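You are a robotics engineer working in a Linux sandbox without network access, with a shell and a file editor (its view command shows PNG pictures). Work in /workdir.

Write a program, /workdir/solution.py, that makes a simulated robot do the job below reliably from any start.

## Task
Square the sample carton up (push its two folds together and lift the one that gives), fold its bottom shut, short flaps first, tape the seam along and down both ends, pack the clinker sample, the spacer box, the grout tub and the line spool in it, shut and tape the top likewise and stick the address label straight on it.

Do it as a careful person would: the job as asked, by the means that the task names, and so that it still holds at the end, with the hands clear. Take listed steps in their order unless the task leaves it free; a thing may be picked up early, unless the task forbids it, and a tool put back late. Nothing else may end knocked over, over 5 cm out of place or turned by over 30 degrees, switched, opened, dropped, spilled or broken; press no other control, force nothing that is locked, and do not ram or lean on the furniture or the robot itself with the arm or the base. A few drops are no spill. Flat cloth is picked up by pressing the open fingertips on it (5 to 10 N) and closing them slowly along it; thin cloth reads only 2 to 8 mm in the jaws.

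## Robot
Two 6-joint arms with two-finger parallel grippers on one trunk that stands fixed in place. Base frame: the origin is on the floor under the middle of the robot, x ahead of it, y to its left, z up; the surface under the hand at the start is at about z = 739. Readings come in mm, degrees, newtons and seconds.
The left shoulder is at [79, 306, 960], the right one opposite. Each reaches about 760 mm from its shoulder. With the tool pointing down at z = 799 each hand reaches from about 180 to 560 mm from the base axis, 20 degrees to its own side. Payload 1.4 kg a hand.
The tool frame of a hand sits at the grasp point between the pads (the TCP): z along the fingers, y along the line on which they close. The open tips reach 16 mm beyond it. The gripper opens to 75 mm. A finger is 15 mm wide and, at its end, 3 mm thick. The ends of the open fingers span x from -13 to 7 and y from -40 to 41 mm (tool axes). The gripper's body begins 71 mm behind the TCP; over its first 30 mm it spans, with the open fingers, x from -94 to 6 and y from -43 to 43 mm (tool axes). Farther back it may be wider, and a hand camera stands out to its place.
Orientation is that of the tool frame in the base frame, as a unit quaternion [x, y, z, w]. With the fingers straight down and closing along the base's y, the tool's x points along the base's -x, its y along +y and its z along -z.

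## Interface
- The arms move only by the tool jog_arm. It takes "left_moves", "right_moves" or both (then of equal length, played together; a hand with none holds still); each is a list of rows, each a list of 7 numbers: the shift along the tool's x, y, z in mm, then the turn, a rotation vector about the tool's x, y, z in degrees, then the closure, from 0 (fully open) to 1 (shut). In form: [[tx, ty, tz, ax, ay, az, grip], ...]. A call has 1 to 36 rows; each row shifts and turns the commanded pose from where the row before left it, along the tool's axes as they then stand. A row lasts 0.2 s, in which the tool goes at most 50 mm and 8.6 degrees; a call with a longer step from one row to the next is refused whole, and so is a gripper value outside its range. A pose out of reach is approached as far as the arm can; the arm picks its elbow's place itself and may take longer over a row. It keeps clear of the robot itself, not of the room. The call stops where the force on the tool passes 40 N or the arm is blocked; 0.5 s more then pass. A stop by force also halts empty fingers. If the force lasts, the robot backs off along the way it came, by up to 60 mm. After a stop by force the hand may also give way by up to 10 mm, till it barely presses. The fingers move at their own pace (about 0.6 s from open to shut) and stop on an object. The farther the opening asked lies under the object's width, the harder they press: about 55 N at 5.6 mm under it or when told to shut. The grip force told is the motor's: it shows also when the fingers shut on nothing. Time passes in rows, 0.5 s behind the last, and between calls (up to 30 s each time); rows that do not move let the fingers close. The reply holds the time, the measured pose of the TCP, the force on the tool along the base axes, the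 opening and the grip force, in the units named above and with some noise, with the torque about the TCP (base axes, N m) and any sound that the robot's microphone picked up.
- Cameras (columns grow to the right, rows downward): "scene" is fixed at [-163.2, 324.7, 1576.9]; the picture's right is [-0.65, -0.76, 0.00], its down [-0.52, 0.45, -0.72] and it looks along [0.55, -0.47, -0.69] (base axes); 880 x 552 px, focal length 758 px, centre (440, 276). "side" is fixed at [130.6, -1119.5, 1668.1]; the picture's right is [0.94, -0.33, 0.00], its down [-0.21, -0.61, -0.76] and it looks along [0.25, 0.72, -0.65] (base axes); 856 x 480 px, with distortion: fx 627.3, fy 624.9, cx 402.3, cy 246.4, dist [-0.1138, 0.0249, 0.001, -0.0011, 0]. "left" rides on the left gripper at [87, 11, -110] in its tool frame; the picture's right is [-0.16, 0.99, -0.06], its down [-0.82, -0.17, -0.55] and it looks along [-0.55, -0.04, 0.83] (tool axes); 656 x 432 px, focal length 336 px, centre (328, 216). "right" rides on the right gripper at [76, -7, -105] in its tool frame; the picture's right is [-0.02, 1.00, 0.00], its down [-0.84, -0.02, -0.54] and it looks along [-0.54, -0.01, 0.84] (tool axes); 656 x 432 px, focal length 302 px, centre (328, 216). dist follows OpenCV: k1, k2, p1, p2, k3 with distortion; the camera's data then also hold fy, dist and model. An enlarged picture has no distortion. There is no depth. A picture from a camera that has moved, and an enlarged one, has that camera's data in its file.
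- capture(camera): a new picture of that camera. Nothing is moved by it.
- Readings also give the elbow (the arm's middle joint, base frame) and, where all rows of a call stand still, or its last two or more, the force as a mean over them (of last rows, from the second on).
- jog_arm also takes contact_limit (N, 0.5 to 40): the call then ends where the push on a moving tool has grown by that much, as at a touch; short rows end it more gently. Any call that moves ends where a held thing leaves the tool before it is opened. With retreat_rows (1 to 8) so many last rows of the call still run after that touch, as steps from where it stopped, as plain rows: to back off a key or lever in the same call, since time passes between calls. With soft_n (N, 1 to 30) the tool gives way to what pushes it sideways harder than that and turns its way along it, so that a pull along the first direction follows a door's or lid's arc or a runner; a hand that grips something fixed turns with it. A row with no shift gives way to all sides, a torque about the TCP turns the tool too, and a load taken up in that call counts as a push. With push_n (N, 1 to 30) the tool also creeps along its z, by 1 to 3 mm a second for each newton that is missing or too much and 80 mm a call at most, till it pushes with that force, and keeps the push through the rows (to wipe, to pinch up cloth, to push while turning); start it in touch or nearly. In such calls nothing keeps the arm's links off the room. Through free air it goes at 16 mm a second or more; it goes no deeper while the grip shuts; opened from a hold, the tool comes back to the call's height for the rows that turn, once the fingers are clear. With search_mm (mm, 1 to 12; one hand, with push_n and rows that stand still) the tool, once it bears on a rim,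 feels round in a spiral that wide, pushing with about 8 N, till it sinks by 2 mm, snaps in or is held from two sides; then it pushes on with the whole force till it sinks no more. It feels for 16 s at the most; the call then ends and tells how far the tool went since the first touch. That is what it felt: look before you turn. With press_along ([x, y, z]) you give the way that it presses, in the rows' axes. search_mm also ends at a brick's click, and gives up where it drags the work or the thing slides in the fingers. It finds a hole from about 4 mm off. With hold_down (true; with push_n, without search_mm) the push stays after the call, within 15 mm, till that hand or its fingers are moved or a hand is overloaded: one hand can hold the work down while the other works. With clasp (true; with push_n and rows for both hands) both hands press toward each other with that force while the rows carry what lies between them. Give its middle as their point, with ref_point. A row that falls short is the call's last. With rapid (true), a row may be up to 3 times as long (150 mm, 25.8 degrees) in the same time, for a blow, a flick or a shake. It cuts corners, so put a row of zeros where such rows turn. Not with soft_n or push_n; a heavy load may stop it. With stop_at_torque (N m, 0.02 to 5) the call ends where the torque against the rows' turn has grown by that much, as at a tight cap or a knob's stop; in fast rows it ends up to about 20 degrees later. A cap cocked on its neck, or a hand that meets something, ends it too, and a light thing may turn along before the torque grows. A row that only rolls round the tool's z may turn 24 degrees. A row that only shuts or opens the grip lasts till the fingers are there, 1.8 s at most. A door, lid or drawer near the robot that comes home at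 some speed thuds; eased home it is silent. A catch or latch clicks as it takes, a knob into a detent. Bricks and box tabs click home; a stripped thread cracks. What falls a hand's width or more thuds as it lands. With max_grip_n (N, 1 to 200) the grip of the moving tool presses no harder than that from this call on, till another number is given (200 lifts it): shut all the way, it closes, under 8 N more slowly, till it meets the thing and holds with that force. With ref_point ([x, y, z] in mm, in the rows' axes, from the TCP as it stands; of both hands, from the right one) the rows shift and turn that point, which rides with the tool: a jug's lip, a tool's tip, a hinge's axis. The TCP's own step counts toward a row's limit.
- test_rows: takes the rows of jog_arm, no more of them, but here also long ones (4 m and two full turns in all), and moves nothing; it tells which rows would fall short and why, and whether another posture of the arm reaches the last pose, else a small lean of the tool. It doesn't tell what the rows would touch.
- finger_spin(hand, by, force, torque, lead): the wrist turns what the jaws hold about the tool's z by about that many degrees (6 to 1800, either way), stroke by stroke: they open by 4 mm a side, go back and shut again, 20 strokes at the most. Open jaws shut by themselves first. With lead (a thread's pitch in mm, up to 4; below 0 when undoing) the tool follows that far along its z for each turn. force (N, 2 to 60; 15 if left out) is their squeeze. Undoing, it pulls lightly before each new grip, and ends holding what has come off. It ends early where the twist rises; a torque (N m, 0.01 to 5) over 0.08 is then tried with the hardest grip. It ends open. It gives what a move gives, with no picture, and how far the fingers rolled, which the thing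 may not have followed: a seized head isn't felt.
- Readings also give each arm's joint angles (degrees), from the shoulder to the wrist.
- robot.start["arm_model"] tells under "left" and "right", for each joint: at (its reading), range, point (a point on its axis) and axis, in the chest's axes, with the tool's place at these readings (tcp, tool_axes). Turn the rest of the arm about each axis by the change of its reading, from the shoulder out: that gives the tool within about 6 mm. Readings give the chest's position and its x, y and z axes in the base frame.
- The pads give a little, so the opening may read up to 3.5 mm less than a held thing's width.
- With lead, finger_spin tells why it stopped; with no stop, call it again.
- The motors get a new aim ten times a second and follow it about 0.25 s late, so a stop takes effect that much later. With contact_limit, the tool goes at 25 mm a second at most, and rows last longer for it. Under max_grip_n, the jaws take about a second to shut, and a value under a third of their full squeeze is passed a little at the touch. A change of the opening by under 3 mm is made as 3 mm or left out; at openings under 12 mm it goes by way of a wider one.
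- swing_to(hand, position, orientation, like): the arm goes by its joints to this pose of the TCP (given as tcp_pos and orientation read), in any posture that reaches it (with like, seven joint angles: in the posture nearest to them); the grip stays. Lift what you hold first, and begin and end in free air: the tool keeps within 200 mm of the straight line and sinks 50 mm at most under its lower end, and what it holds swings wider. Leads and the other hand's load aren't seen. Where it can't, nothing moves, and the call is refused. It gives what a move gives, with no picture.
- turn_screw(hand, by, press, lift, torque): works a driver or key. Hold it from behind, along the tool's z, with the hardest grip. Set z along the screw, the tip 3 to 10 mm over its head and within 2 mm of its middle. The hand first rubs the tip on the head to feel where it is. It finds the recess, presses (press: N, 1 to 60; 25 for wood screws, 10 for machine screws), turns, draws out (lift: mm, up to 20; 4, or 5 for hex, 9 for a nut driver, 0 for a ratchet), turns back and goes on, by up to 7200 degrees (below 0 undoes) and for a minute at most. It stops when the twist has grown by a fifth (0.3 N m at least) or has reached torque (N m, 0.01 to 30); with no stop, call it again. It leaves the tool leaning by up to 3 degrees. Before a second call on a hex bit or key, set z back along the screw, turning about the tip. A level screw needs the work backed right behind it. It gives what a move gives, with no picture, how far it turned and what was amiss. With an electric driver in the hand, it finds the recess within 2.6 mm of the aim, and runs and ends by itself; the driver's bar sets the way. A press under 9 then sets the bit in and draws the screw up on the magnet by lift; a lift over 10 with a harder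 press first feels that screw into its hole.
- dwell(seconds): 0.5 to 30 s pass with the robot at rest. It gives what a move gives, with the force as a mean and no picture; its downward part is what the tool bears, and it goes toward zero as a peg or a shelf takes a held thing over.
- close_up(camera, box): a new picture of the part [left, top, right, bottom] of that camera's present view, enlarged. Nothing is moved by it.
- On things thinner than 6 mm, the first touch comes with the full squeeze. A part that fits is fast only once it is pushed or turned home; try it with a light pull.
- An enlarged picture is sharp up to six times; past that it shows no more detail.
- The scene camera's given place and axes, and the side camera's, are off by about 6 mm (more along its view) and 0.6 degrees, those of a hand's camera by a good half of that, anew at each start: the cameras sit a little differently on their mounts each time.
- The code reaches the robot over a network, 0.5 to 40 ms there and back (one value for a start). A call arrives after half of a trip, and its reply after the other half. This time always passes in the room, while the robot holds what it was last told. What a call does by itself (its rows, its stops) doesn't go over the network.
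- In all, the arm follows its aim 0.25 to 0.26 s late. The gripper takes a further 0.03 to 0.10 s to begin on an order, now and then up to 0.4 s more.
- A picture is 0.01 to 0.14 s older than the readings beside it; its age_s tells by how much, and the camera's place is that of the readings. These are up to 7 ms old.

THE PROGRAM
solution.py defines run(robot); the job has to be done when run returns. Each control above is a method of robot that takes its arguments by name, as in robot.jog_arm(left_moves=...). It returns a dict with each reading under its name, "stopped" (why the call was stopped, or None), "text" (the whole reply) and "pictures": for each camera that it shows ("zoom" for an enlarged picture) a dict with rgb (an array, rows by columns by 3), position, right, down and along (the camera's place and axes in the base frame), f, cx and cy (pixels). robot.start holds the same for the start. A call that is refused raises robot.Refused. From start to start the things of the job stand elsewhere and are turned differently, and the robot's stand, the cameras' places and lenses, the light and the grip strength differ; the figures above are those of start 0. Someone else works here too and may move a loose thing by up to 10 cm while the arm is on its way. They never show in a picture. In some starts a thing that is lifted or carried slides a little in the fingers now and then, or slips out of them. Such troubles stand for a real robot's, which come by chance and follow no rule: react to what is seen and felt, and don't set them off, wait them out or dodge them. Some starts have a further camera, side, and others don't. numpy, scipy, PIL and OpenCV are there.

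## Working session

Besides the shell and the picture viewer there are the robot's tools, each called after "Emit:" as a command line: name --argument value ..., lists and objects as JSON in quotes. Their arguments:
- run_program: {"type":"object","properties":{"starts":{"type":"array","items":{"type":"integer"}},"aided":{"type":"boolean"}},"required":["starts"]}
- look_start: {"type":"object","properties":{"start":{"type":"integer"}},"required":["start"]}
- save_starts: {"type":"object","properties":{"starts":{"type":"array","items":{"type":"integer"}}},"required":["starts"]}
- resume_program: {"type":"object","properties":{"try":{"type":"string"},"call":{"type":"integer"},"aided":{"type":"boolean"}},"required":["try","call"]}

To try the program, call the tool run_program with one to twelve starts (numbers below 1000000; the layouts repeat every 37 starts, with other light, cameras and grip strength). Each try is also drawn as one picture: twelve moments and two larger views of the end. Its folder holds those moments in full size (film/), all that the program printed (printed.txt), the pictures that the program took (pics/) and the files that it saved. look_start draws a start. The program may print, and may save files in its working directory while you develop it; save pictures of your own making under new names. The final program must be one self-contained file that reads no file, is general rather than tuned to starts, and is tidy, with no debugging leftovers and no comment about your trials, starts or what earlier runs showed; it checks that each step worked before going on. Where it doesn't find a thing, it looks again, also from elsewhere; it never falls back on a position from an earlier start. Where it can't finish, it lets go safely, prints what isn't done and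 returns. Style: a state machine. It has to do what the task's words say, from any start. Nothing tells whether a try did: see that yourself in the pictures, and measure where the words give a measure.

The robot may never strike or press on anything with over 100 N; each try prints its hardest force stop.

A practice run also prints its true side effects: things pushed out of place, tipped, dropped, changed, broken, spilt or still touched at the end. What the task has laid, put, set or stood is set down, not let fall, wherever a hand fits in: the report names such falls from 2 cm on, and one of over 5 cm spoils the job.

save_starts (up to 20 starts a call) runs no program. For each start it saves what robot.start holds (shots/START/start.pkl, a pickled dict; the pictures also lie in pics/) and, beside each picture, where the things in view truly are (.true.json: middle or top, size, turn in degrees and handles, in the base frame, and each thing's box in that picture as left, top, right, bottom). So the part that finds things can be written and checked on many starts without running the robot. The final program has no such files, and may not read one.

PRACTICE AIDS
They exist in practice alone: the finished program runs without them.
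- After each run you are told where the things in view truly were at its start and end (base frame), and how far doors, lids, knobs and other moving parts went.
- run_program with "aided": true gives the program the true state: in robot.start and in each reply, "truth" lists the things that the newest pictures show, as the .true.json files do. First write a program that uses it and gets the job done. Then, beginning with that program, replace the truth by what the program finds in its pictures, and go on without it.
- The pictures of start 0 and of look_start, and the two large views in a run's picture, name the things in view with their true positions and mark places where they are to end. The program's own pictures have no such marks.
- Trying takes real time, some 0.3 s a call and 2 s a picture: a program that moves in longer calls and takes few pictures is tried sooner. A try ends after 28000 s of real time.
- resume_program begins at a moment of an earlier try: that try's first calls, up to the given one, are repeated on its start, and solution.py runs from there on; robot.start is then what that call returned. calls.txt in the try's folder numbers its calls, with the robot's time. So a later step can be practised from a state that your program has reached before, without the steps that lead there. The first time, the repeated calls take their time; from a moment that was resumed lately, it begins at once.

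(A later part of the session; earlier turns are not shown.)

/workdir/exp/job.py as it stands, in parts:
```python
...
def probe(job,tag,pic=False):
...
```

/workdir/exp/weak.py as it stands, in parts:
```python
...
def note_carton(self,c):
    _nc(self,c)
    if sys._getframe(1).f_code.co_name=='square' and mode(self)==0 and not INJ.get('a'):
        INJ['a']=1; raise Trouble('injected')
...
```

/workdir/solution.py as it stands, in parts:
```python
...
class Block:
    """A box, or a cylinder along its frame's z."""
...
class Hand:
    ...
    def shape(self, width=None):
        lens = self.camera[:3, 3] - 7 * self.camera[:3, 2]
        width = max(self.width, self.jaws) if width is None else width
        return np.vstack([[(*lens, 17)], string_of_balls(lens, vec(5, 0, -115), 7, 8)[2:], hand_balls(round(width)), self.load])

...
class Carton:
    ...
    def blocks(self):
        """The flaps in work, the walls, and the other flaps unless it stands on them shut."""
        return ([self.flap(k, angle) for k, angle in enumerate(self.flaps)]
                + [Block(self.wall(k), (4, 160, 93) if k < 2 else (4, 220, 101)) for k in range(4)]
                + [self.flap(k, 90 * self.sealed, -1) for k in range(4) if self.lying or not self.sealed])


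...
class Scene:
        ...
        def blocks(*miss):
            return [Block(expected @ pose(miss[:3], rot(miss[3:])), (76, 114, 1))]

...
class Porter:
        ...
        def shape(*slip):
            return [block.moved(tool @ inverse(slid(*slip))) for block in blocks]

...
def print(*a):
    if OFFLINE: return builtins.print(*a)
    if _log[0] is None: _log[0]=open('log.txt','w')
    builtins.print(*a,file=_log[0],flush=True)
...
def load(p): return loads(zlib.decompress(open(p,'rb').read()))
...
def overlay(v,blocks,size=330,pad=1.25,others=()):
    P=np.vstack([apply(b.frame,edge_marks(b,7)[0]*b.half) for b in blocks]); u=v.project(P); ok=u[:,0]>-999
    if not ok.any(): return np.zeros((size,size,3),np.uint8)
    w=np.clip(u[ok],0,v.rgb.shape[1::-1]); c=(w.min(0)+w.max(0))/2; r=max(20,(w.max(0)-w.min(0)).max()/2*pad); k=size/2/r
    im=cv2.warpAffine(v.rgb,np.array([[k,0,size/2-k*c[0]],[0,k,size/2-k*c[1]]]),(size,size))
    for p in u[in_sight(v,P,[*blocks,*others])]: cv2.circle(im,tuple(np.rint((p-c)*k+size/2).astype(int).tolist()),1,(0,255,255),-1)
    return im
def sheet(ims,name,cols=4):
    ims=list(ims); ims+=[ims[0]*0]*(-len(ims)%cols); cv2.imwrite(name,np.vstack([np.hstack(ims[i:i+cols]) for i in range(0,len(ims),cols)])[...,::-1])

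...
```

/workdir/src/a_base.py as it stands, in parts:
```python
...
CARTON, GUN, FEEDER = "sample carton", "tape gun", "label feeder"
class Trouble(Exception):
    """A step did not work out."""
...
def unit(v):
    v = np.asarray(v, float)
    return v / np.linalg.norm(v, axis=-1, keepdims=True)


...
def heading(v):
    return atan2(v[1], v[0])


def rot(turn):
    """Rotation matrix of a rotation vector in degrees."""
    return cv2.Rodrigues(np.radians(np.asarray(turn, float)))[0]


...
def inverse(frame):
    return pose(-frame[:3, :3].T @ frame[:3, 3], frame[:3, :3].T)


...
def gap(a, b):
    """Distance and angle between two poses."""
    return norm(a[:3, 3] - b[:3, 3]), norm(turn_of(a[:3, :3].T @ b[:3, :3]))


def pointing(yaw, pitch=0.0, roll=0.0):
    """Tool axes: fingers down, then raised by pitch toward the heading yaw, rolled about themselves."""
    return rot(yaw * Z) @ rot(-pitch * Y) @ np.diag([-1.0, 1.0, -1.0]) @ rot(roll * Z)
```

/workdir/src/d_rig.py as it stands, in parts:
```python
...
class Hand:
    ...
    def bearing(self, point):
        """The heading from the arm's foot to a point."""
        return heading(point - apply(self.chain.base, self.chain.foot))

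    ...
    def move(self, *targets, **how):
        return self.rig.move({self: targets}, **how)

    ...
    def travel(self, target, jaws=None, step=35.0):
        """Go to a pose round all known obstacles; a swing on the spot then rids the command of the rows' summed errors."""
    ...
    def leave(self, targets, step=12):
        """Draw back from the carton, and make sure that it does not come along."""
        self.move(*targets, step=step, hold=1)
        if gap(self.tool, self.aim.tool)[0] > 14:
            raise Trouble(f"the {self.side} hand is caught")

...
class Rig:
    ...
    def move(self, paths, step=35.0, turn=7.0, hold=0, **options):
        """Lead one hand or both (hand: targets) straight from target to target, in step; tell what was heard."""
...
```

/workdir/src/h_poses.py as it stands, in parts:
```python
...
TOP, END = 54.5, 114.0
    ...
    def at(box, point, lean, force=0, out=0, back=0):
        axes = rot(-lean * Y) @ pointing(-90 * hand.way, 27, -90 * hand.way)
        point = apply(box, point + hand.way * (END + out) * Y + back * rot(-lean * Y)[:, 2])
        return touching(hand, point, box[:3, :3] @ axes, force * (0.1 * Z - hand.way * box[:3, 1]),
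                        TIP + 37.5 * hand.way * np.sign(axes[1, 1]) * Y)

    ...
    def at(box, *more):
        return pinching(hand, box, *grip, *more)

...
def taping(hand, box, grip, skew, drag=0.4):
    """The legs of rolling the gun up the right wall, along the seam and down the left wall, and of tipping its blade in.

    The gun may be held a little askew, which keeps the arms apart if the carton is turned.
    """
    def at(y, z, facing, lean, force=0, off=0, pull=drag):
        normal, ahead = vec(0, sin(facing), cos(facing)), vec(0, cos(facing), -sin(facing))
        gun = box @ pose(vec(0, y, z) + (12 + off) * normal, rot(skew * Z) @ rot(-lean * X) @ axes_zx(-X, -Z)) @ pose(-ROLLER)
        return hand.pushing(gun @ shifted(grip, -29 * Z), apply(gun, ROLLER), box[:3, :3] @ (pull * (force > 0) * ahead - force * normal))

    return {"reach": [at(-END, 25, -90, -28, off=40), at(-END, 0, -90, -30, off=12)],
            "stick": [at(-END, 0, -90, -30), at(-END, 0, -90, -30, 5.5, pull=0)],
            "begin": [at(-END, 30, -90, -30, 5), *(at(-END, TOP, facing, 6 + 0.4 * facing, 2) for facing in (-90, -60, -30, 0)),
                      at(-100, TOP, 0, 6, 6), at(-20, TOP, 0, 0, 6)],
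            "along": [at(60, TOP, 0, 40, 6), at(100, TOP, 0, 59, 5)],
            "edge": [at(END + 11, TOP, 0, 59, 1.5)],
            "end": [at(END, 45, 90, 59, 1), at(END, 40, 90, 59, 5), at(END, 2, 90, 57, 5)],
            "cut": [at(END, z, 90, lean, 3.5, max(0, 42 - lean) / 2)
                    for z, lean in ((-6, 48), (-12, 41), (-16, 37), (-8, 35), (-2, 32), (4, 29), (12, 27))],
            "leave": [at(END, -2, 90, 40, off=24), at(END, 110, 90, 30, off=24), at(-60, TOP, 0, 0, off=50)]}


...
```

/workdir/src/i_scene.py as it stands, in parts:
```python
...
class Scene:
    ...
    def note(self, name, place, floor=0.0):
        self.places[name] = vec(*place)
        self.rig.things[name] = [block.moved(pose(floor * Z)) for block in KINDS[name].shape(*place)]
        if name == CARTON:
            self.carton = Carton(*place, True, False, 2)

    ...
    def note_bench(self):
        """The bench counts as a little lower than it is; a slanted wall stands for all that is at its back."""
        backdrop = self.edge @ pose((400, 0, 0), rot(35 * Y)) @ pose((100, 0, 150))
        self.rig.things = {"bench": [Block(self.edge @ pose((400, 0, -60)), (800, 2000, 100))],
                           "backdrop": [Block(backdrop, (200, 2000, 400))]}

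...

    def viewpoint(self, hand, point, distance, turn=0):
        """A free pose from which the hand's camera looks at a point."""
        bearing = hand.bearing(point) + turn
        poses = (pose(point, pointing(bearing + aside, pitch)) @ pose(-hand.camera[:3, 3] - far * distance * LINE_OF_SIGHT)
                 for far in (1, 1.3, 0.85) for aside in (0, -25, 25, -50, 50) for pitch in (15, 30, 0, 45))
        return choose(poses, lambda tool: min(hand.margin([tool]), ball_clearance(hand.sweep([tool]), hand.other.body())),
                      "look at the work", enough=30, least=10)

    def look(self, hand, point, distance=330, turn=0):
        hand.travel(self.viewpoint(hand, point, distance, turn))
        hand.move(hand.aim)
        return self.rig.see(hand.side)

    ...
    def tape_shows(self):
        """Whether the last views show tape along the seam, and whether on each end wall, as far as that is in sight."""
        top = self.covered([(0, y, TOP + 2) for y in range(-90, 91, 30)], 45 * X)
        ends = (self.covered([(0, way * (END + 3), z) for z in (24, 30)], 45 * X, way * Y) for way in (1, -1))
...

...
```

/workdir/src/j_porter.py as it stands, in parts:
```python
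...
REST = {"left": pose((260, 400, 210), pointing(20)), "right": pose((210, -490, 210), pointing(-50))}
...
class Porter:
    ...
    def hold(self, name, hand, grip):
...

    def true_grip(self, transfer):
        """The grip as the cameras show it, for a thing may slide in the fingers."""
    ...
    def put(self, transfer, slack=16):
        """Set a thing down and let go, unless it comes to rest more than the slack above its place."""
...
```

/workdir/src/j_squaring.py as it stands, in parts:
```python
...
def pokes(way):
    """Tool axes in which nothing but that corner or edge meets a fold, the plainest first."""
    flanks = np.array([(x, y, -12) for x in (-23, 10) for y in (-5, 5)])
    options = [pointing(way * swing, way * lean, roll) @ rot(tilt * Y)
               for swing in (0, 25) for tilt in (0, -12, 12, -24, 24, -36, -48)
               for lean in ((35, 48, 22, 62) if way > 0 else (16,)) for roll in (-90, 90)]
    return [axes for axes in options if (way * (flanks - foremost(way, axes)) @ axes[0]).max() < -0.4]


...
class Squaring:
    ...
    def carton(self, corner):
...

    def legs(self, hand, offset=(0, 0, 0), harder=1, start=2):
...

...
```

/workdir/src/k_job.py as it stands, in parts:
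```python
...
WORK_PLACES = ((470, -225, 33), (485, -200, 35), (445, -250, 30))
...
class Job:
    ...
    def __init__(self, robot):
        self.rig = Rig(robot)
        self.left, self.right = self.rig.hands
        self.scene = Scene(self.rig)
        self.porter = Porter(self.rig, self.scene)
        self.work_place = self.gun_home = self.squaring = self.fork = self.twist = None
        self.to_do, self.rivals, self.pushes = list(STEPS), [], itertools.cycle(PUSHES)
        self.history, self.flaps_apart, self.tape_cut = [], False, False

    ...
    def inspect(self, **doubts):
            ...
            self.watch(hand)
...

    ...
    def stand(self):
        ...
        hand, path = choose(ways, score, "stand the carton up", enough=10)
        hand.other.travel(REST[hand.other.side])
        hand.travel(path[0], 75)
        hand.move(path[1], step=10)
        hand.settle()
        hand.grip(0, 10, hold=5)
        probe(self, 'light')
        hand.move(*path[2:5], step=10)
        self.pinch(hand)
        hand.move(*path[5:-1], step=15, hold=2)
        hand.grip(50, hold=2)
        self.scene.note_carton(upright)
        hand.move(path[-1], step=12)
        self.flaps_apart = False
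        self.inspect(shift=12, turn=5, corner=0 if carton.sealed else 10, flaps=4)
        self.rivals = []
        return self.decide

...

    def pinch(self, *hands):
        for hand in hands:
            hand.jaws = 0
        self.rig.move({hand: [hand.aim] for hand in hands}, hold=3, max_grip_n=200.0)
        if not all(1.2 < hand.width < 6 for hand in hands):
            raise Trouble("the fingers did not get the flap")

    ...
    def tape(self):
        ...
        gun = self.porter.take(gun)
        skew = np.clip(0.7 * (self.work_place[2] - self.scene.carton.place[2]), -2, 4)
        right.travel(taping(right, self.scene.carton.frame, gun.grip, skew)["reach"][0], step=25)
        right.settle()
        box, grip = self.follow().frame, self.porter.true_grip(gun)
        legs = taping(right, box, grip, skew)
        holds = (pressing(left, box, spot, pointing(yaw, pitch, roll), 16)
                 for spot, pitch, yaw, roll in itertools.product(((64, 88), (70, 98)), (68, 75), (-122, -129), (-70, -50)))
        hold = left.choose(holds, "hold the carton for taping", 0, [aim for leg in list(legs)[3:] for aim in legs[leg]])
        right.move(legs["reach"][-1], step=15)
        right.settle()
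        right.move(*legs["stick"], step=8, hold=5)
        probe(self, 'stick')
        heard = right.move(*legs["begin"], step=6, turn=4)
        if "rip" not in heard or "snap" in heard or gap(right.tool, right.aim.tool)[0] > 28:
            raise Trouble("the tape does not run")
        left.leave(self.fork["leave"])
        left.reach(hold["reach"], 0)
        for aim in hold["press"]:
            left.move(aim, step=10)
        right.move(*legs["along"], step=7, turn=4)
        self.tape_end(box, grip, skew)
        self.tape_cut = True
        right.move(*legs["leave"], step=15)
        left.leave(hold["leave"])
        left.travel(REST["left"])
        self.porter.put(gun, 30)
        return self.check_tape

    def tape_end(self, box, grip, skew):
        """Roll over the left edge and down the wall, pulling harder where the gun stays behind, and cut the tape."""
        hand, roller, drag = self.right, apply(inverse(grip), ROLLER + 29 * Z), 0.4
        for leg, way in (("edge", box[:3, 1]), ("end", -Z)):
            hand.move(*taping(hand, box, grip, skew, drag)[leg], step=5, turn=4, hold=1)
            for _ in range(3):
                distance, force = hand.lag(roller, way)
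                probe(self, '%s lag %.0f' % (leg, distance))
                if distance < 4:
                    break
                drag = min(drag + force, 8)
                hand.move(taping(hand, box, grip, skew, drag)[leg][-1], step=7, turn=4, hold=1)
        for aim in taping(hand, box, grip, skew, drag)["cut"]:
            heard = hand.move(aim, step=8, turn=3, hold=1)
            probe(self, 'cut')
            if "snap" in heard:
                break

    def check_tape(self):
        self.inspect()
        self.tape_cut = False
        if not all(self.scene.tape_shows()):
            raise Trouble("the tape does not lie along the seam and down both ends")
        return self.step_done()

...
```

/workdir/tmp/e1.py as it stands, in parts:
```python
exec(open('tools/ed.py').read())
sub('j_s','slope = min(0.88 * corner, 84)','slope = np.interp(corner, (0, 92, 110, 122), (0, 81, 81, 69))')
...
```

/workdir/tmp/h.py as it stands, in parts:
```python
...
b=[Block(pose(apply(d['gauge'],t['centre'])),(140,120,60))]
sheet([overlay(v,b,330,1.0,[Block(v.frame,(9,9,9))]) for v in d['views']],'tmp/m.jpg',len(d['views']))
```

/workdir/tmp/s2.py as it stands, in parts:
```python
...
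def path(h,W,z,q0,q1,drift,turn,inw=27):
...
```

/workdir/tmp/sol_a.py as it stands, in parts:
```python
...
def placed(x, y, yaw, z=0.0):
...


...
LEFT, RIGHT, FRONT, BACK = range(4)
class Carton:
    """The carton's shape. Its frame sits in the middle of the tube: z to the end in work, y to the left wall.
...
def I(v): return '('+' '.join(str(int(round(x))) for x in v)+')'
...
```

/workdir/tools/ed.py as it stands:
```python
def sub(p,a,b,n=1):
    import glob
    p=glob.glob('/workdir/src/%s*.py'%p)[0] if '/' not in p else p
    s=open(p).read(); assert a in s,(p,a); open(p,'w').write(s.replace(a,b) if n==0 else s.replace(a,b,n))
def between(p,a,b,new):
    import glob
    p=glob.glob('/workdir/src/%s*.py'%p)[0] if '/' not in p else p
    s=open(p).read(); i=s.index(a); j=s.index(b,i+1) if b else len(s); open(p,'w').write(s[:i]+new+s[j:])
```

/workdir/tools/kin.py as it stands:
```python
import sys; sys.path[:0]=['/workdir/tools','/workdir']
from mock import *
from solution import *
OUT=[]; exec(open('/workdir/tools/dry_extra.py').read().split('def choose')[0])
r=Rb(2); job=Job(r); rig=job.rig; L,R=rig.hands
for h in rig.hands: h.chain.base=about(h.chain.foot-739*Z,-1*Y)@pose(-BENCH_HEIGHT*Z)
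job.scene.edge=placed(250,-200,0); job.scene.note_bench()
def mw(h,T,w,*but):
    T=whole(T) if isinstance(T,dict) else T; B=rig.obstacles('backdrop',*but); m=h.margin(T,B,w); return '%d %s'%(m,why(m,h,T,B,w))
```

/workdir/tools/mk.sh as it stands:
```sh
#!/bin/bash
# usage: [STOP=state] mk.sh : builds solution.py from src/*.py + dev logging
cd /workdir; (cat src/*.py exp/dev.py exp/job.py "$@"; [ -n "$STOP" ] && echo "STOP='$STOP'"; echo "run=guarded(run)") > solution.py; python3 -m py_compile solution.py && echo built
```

```bash
cd /workdir && sed -n '/SQUARE/,$p' runs/094_start33/log.txt | head -18 | cut -c1-150; awk '$1>=378 && $1<=394' runs/094_start33/trace.txt | cut -c1-190 | sed 's/<genexpr><//'; echo; sed -n '/ stick /,$p' runs/094_start15/log.txt | head -42 | cut -c1-150 | grep -v ' cut '; grep -n 'find tape' runs/094_start15/log.txt | cut -c1-80
```

```text
297 SQUARE
  creep -2.1
  creep -0.4
  350 span -1.4 d(47 22 4)(-1 0 0) W39 F 0 ? 0 0 L(-53 173 -1)f(6 10 1)w0.0 R(54 -169 -10)f(5 -8 0)w0.0 
  360 over d(-23 37 3)(-6 -2 0) W135 F ? -0 2 0 R(62 -53 -8)f(11 -7 3)w0.0 
  374 track (404 -271 7) W90 (0 0 0 0) q0.52 | true d(-1 0 -1)(0 0 0) W89 F 0 -0 1 0
374 STAND
  389 light d(0 1 -10)(1 1 0) W89 F 0 -0 1 -6 R(79 -33 103)f(1 0 1)w25.2 
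  at stand>pinch
  395 trouble d(50 -19 21)(12 31 3) W87 F 0 -0 1 -8 R(86 -36 104)f(0 0 0)w7.2 
Trouble in trying to shut and tape the bottom: the fingers did not get the flap
395 RECOVER
  413 track (335 -316 22) W83 (0 -1 0 -2) q0.51 | true d(-1 0 2)(0 0 0) W83 F 0 -0 ? -0
413 STAND
  at stand>choose
  419 trouble d(-1 0 2)(0 0 0) W83 F 0 -0 ? -0 R(177 15 51)f(0 0 0)w75.0 
Trouble in trying to shut and tape the bottom: there is no room to stand the carton up
419 RECOVER
379 travel L(109 685 62)e(-1 0 1)f(0 -1 0)w75.0 d(-1 0 -1)(0 0 0) W89 F 0 -0 1 0  | (-24 0 112 70 92 -5)(-24 0 112 70 92 -5)
382 travel R(71 -33 125)e(1 1 0)f(2 -2 0)w75.0 d(-1 0 -1)(0 0 0) W89 F 0 -0 1 0  | (-32 -39 159 30 67 58)(-32 -38 159 30 67 58)
385 stand R(69 -32 101)e(-1 1 1)f(-1 -1 2)w75.0 d(-1 0 -1)(0 0 0) W89 F 0 -0 1 0  | (-26 -32 156 24 70 63)(-26 -31 156 24 71 63)
387 grip R(80 -34 92)e(10 -1 -7)f(1 0 1)w25.2 d(0 1 -10)(1 1 0) W89 F 0 -0 1 -6  | (-26 -32 156 22 69 63)(-26 -31 156 24 71 63)
390 stand R(178 -63 56)e(4 1 -3)f(1 -1 -2)w7.2 d(50 -19 20)(12 31 3) W87 F 0 -0 1 -8  | (-30 -16 122 48 61 48)(-30 -16 123 49 62 48)
392 pinch R(178 -63 56)e(4 1 -3)f(0 0 0)w7.2 d(50 -19 21)(12 31 3) W87 F 0 -0 1 -8  | (-30 -16 122 48 61 48)(-30 -16 123 49 62 48)

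  610 stick d(-2 1 1)(0 0 -1) W90 F 90 90 90 90 L(2 60 47)f(0 1 19)w48.4 roller(2 -119 1) lean -32 f(1 -6 -4) 
  636 edge lag -5 d(-1 1 1)(0 0 -1) W90 F 90 90 90 90 L(69 83 47)f(0 -1 17)w0.0 roller(-1 129 57) lean 58 f(0 -1 -4) rrrsnaprrr
  639 end lag 4  L(69 83 47)f(1 -2 15)w0.0 roller(-3 119 5) lean 58 f(0 4 -2) rr
  642 end lag -2  L(69 83 47)f(1 -1 16)w0.0 roller(-4 119 -2) lean 58 f(0 3 -5) 
672 CHECK_TAPE
  686 track (466 -219 34) W90 (90 90 90 90) q0.43 | true d(-1 -1 1)(0 0 0) W90 F 90 90 90 90
  tape 9999999999700 0000001001000 (True, True, False)
  at check_tape
  688 trouble d(-1 -1 1)(0 0 0) W90 F 90 90 90 90 
Trouble in trying to shut and tape the bottom: the tape does not lie along the seam and down both ends
688 RECOVER
  704 track (467 -218 34) W91 (90 91 86 91) q0.43 | true d(-2 -1 1)(0 0 0) W90 F 90 90 90 90
704 READY_GUN
704 FOLD_SHORT
704 HOLD_SHUT
  708 track (467 -218 34) W91 (90 90 85 90) q0.44 | true d(-2 -1 1)(0 0 0) W90 F 90 90 90 90
  729 track (468 -221 34) W91 (90 90 86 85) q0.40 | true d(-1 -1 1)(0 0 0) W90 F 90 90 90 90
729 TAPE
  737 find tape gun (527 -664 15) q0.72 err (0 4 0)
  743 find tape gun (527 -665 16) q0.69 err (0 3 0)
  at tape>take>jog
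  757 trouble  L(1 56 60)f(0 1 0)w49.0 roller(-107 -499 22) lean 110 f(0 -1 0) 
Trouble in trying to shut and tape the bottom: stopped in row 9 (right hand): the held thing left the tool; the commanded pose is now the measured one
757 RECOVER
  764 find tape gun (520 -674 20) q0.72 err (0 4 0)
  778 track (468 -222 34) W91 (91 91 92 93) q0.46 | true d(-1 0 1)(0 0 0) W90 F 90 90 90 90
778 READY_GUN
778 FOLD_SHORT
778 HOLD_SHUT
  782 track (468 -222 34) W91 (90 90 86 90) q0.44 | true d(-1 0 1)(0 0 0) W90 F 90 90 90 90
  803 track (469 -223 34) W91 (90 90 85 86) q0.41 | true d(-1 0 1)(0 0 0) W90 F 90 90 90 90
803 TAPE
  811 find tape gun (520 -674 19) q0.69 err (0 4 0)
  834 track (471 -223 35) W91 (90 90 90 90) q0.36 | true d(-2 1 1)(0 0 0) W90 F 90 90 90 90
  slip tape gun (-3 0 -4 0 -4 0) q0.48 true centre (-33 -10 31)(-127 -26 32)
  844 stick d(-2 1 1)(0 0 0) W90 F 90 90 90 90 L(-3 65 47)f(0 0 19)w49.0 roller(3 -120 1) lean -31 f(1 -6 -4) r
  870 edge lag -7 d(-2 1 1)(0 0 -1) W90 F 90 90 90 90 L(70 84 47)f(1 1 16)w0.0 roller(1 130 57) lean 58 f(0 -1 -4) rrrrrrrrr
  873 end lag 5  L(70 84 47)f(-1 -1 15)w0.0 roller(-2 119 6) lean 58 f(0 4 -2) rr
  876 end lag -2  L(70 84 47)f(0 0 15)w0.0 roller(-3 119 -1) lean 58 f(0 4 -4) 
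4:  151 find tape gun (550 -534 48) q0.68 err (-1 3 0)
5:  185 find tape gun (521 -659 17) q0.72 err (1 4 -1)
47:  577 find tape gun (522 -659 17) q0.71 err (1 4 0)
70:  737 find tape gun (527 -664 15) q0.72 err (0 4 0)
71:  743 find tape gun (527 -665 16) q0.69 err (0 3 0)
76:  764 find tape gun (520 -674 20) q0.72 err (0 4 0)
84:  811 find tape gun (520 -674 19) q0.69 err (0 4 0)
143:  1446 find tape gun (538 -690 11) q0.74 err (1 2 0)
144:  1454 find tape gun (538 -690 11) q0.71 err (2 2 0)
163:  1656 find tape gun (560 -698 5) q0.54 err (5 4 -1)
164:  1665 find tape gun (560 -698 5) q0.49 err (5 4 -1)
165:  1693 find tape gun (539 -527 40) q0.54 err (1 3 -1)
```

```bash
cd /workdir && grep 'slip' runs/094_start15/log.txt; awk '($1>=606 && $1<=614) || ($1>=629 && $1<=650)' runs/094_start15/trace.txt | cut -d'|' -f1 | grep ' R(' | sed 's/<genexpr><//; s/ d(.*90 90 90//'; for r in runs/094_*; do echo ${r#runs/094_} $(grep -E ' (stick|edge lag) ' $r/log.txt | sed 's/.*lean [-0-9]* f([^)]*)/|/' | tr -d '\n') $(grep '^  tape' $r/log.txt | cut -c8-34); done
```

```text
  slip tape gun (-6 -1 5 0 -2 0) q0.50 true centre (-33 -8 35)(-127 -25 39)
  slip tape gun (-3 0 -4 0 -4 0) q0.48 true centre (-33 -10 31)(-127 -26 32)
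  slip tape gun (-7 0 7 0 -3 0) q0.53 true centre (-33 -9 38)(-126 -26 38)
606 settle R(20 -265 157)e(0 0 1)f(0 -1 -4)w21.8  
608 tape R(21 -249 154)e(1 4 -2)f(1 -6 -4)w21.8  
611 tape R(21 -121 263)e(-2 0 -4)f(1 -2 -2)w21.8 r 
613 tape R(20 -55 260)e(-2 -3 -5)f(-1 -1 2)w21.8 r 
630 tape R(24 188 222)e(-1 -1 -4)f(1 -1 1)w21.8 rsnapr 
632 tape R(25 253 192)e(-1 0 -3)f(-2 -1 2)w21.8 rr 
634 tape_end R(26 281 190)e(0 3 -5)f(0 -1 -4)w21.8  
637 tape_end R(26 272 137)e(0 -3 0)f(0 4 -2)w21.8 rr 
640 tape_end R(26 270 132)e(0 -4 -4)f(0 3 -5)w21.8  
643 tape_end R(25 248 146)e(0 -4 -3)f(1 3 -4)w21.8  
646 tape_end R(22 229 156)e(-3 -3 -2)f(0 4 -4)w21.8 snap 
649 tape R(21 -91 317)e(-1 1 2)f(-1 1 -5)w21.8  
start13 | | rrrrrrrrrrr| r| rrrrrrrrrr 9999999999901 ------------- 9999999999999 -------------
start15 | | rrrsnaprrr| r| rrrrrrrrr| r| rrrrrrrrrr 9999999999700 0000001001000 9999999999901 9999999999200 9999999999999 9999999999999
start22 Not done: square the carton up; shut and tape the bottom; pack the grout tub; pack the line spool; pack the clinker sample; pack the spacer box; shut and tape the top; stick the label on; put the tape gun back
start23 | r| rrrrrrrrrrr| r| rrrrrrrrrr 99999999995-- ------------- 9999999------ -------------
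start24 | r| rrrrrrrrrrr| r| rrrrrrrrrr 9999999999913 ------------- 9999999999999 -------------
start25 | r| rrrrrrrrrrr| r| rrrrrrrrrr 9999999999710 ------------- 999999999999- -------------
start29 | r| rrrrrrrrrrr| r| rrrrrrrrrrr 9999999999900 ------------- 99999999----- -------------
start30 | r| rrrrrrrrrrr| r| rrrrrrrrrr 9999999999900 ------------- 9999999999999 -------------
start32 | r| rrrrrrrrrrr| r| rrrrrrrrrr 9999999966000 ------------- 999999999---- -------------
start33 Not done: shut and tape the bottom; pack the grout tub; pack the line spool; pack the clinker sample; pack the spacer box; shut and tape the top; stick the label on; put the tape gun back
start35 | r| rrrrrrrrrrr| r| rrrrrrrrr 9999999999900 ------------- 9999999999999 -------------
start36 | r| rrrrrrrrrrr| r| rrrrrrrrrr 9999999999911 ------------- 9999999999999 -------------
```

```bash
cd /workdir && python3 - <<'E'
import sys,glob,re; sys.path[:0]=['/workdir']
from solution import *
def pk(r,call):
    k=[l for l in open(r+'/log.txt') if re.match(r'  \d+ track',l)]; i=[int(l.split()[0]) for l in k].index(call); return load(sorted(glob.glob(r+'/p*.pkl'))[i])
d=pk('runs/094_start15',686); ims=[overlay(v,d['carton'].blocks(),330,1.05,[Block(v.frame,(9,9,9))]) for v in d['views'] if v.camera!='left']
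f=cv2.imread('runs/094_start13/film.png'); print(f.shape); h=f.shape[0]; g=f[int(h*.62):,:,::-1]
sheet(ims,'tmp/m.jpg',3); a=cv2.imread('tmp/m.jpg'); g=cv2.resize(g,(a.shape[1],int(a.shape[1]*g.shape[0]/g.shape[1]))); cv2.imwrite('tmp/m.jpg',np.vstack([a,g[...,::-1]]))
E
```

```text
(1000, 1280, 3)
```

View /workdir/tmp/m.jpg

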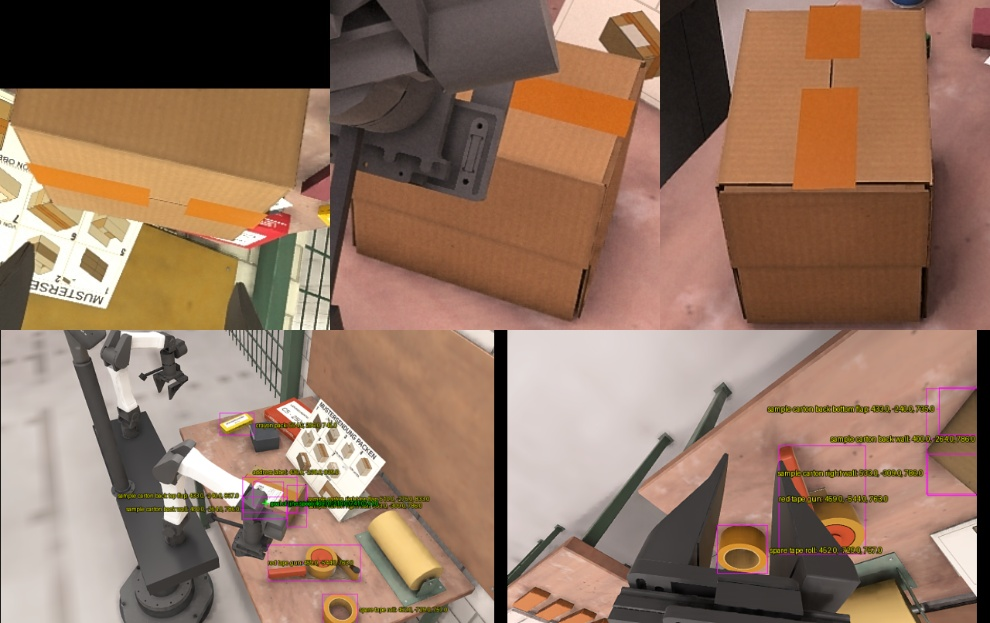

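```bash
cd /workdir && cat > tmp/e.py <<'E'
exec(open('tools/ed.py').read())
sub('j_s','''    options = [pointing(way * swing, way * lean, roll) @ rot(tilt * Y)
               for swing in (0, 25) for tilt in (0, -12, 12, -24, 24, -36, -48)
               for lean in ((35, 48, 22, 62) if way > 0 else (16,)) for roll in (-90, 90)]
''','''    swings, leans = ((0, 25), (35, 48, 22, 62)) if way > 0 else ((0,), (-16,))
    options = [pointing(swing, lean, roll) @ rot(tilt * Y)
               for swing, tilt, lean, roll in itertools.product(swings, (0, -12, 12, -24, 24, -36, -48), leans, (-90, 90))]
''')
sub('k','''        self.pinch(hand)
        hand.move(*path[5:-1]''','''        self.pinch(hand, widest=15)
        hand.move(*path[5:-1]''')
sub('k','def pinch(self, *hands):','def pinch(self, *hands, widest=6):')
sub('k','1.2 < hand.width < 6 for','1.2 < hand.width < widest for')
sub('h','''            "stick": [at(-END, 0, -90, -30), at(-END, 0, -90, -30, 5.5, pull=0)],
''','''            "stick": [at(-END, 0, -90, -30), at(-END, 0, -90, -30, 5.5, pull=0)],
            "urge": [at(-END, z, -90, -30 - z / 4, 5.5 + z / 6) for z in (5, 10, 15)],
''')
sub('k','list(legs)[3:] for','list(legs)[4:] for')
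between('k','        right.move(*legs["stick"]','        left.leave(self.fork','''        heard = right.move(*legs["stick"], step=8, hold=5)
        probe(self, 'stick')
        if "rip" not in heard and not any("rip" in right.move(aim, step=6, hold=3) for aim in legs["urge"]):
            raise Trouble("the tape did not take")
        heard = right.move(*legs["begin"], step=6, turn=4)
        if gap(right.tool, right.aim.tool)[0] > 28:
            raise Trouble("the gun is caught")
''')
between('k','        right.move(*legs["along"]','    def tape_end','''        heard += right.move(*legs["along"], step=7, turn=4)
        self.tape_end(box, grip, skew)
        self.strip = "broken" if "snap" in heard else "whole"
        right.move(*legs["leave"], step=15)
        left.leave(hold["leave"])
        left.travel(REST["left"])
        self.porter.put(gun._replace(put=gun.put @ inverse(gun.grip) @ self.porter.true_grip(gun)), 30)
        return self.check_tape

''')
sub('k','''        self.inspect()
        self.tape_cut = False
        if not all(self.scene.tape_shows()):
''','''        """Look at the new strip, also from the right, where no fixed camera may see it."""
        wall = self.scene.carton.wall(RIGHT)
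        view = self.scene.look(self.right, wall[:3, 3], 280, heading(-wall[:3, 0]) - self.right.bearing(wall[:3, 3]) - 15, 35)
        self.inspect()
        self.scene.views.append(view)
        strip, self.strip = self.strip, None
        if strip == "broken" or not all(self.scene.tape_shows()):
''')
sub('k','self.flaps_apart, self.tape_cut = [], False, False','self.flaps_apart, self.strip = [], False, None')
sub('k','self.tape_cut','self.strip',0)
sub('i','''    def viewpoint(self, hand, point, distance, turn=0):''','''    def viewpoint(self, hand, point, distance, turn=0, pitch=15):''')
sub('i','pointing(bearing + aside, pitch))','pointing(bearing + aside, pitch + up))')
sub('i','for pitch in (15, 30, 0, 45))','for up in (0, 15, -15, 30))')
sub('i','''    def look(self, hand, point, distance=330, turn=0):
        hand.travel(self.viewpoint(hand, point, distance, turn))''','''    def look(self, hand, point, *stance):
        hand.travel(self.viewpoint(hand, point, *stance))''')
E
python3 tmp/e.py; tools/mk.sh; tail -5 tmp/dry.txt | cut -c1-200; cat > tmp/k.py <<'E'
exec(open('/workdir/tools/kin.py').read())
for W,e in zip(WORK_PLACES,(250,330,190)):
  job.scene.edge=placed(e,-200,0); job.scene.note_bench()
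  for sealed in (0,1):
    c=Carton(*W,False,sealed,90,(90,)*4); job.scene.note_carton(c); job.scene.note(GUN,(e+230,-560,30)); w=c.wall(RIGHT); p=w[:3,3]
    T=job.scene.viewpoint(R,p,280,heading(-w[:3,0])-R.bearing(p)-15,35); cam=(T@R.camera)[:3,3]
    print(W,sealed,I(T[:3,3]),I(cam),'cos %.2f'%(unit(cam-p-27*Z)@w[:3,0]),mw(R,[T],75))
E
python3 tmp/k.py; timeout 500 python3 -u tools/dry.py 22 19 | cut -c1-260; timeout 300 python3 -u tools/dry.py -v 31 | grep -v '^[0-9]* [A-Z_]*$' | tail -12 | cut -c1-200; cat tools/pk.py | head -20
```

```text
built
28 n545 49s W0 (-9 -31 0) sq 0/35/-48 0/16/0 R:gun/0 R:gun/0 R:tub R:spo [6] L:sam [1] R:sam L:box [0] R:box R:gun/0 R:gun/0
29 n567 54s W0 (-21 3 -10) L:sam L:spo sq 0/35/-36 0/16/-24 R:gun/0 R:gun/0 R:tub [3] R:spo [4] R:sam L:box [2] R:box R:gun/0 R:gun/0
30 n563 87s W2 (-57 7 -32) L:sam sq 0/35/-48 0/16/-24 R:gun/0 R:gun/0 R:tub R:spo L:sam [4] R:sam L:box [5] R:box R:gun/0 R:gun/0
31 n341 48s W1 (-10 14 0) R:sam L:spo sq 0/35/0 0/16/-36 R:gun/0 R:gun/0 R:tub R:spo FAIL pack>park>bring>approach: no hand can get at the clinker sample
32 n539 70s W0 (-25 -29 0) R:gun/0 sq 0/35/-36 0/16/0 R:gun/0 R:gun/0 R:tub R:spo [4] R:sam L:box [2] R:box R:gun/0 R:gun/0
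(470, -225, 33) 0 (470 -389 259) (413 -507 301) cos 0.36 32 r#0/1:j3
(470, -225, 33) 1 (470 -389 183) (413 -507 225) cos 0.36 62 r#0/1:fing-carton
(485, -200, 35) 0 (490 -364 259) (438 -484 301) cos 0.36 32 r#0/1:j3
(485, -200, 35) 1 (490 -364 183) (438 -484 225) cos 0.36 62 r#0/1:fing-carton
(445, -250, 30) 0 (436 -414 259) (374 -529 301) cos 0.36 36 r#0/1:j3
(445, -250, 30) 1 (436 -414 183) (374 -529 225) cos 0.36 62 r#0/1:fing-carton
22 n530 51s W2 (6 -25 21) R:gun/0 sq 0/35/-36 0/16/-24 R:gun/0 R:gun/0 [6] R:tub [2] R:spo [4] R:sam [3] R:box R:gun/0 R:gun/0
19 n511 53s W1 (-30 -54 21) R:gun/0 sq 0/35/-24 0/16/0 R:gun/0 R:tub [1] R:spo [0] R:sam [2] R:box R:gun/0 R:gun/0
R:sam
L:spo
  goal (445 -300 11)
sq 0/35/0 0/16/-36
  creep -0.0
R:gun/0
R:gun/0
R:tub
R:spo
  at pack>park>bring>ap>approach
no hand can get at the clinker sample
FAIL pack>park>bring>approach: no hand can get at the clinker sample
exec(open('tools/kin.py').read())
SZ={'grout tub':(56,39),'line spool':(54,38),'clinker sample':(119,54,26),'spacer box':(83,50,36)}
def ev(W,slots,play,hands):
    c=Carton(*W,False,True); job.scene.note_bench(); job.scene.note_carton(c)
    for n,(x,y,*a) in slots.items():
        job.scene.places[n]=vec(0,0,0,*SZ[n]); slot=c.frame[:3,:2]@(x,y); site=Site([c.place+slot+(a[0] if a else 90)*Z],8.,(200*Z-slot/3,120*Z,48*Z),play,30.)
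        how=handling(n,job.scene.places[n])
        for h in hands:
            o=[]
            for g in how.grips:
                t,_,m=job.porter.stance(h,n,g,site); T=[t,*(shifted(t,u) for u in site.descent)]; m=h.margin(T,rig.obstacles('backdrop',n),how.width+play)
                o.append((m,'%d:%d%s'%(round(atan2(g[0,2],-g[2,2])),m,why(m,h,T,rig.obstacles('backdrop',n),how.width+play).split(':')[1])))
            print(n[:5],h.side[0],*[s for m,s in sorted(o)[::-1][:7]])
        job.scene.note(n,(*site.places[0],*SZ[n]),8)
if __name__=='__main__': ev((470,-225,32),SLOTS,-6,[R,L])
```

```bash
cd /workdir && wc -l src/*.py && cat tmp/k.py
```

```text
   136 src/a_base.py
   204 src/b_arm.py
    63 src/c_view.py
   294 src/d_rig.py
   135 src/e_calib.py
   156 src/f_find.py
    99 src/g_things.py
   212 src/h_poses.py
   207 src/i_scene.py
   192 src/j_porter.py
   129 src/j_squaring.py
   662 src/k_job.py
  2489 total
exec(open('/workdir/tools/kin.py').read())
for W,e in zip(WORK_PLACES,(250,330,190)):
  job.scene.edge=placed(e,-200,0); job.scene.note_bench()
  for sealed in (0,1):
    c=Carton(*W,False,sealed,90,(90,)*4); job.scene.note_carton(c); job.scene.note(GUN,(e+230,-560,30)); w=c.wall(RIGHT); p=w[:3,3]
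    T=job.scene.viewpoint(R,p,280,heading(-w[:3,0])-R.bearing(p)-15,35); cam=(T@R.camera)[:3,3]
    print(W,sealed,I(T[:3,3]),I(cam),'cos %.2f'%(unit(cam-p-27*Z)@w[:3,0]),mw(R,[T],75))
```

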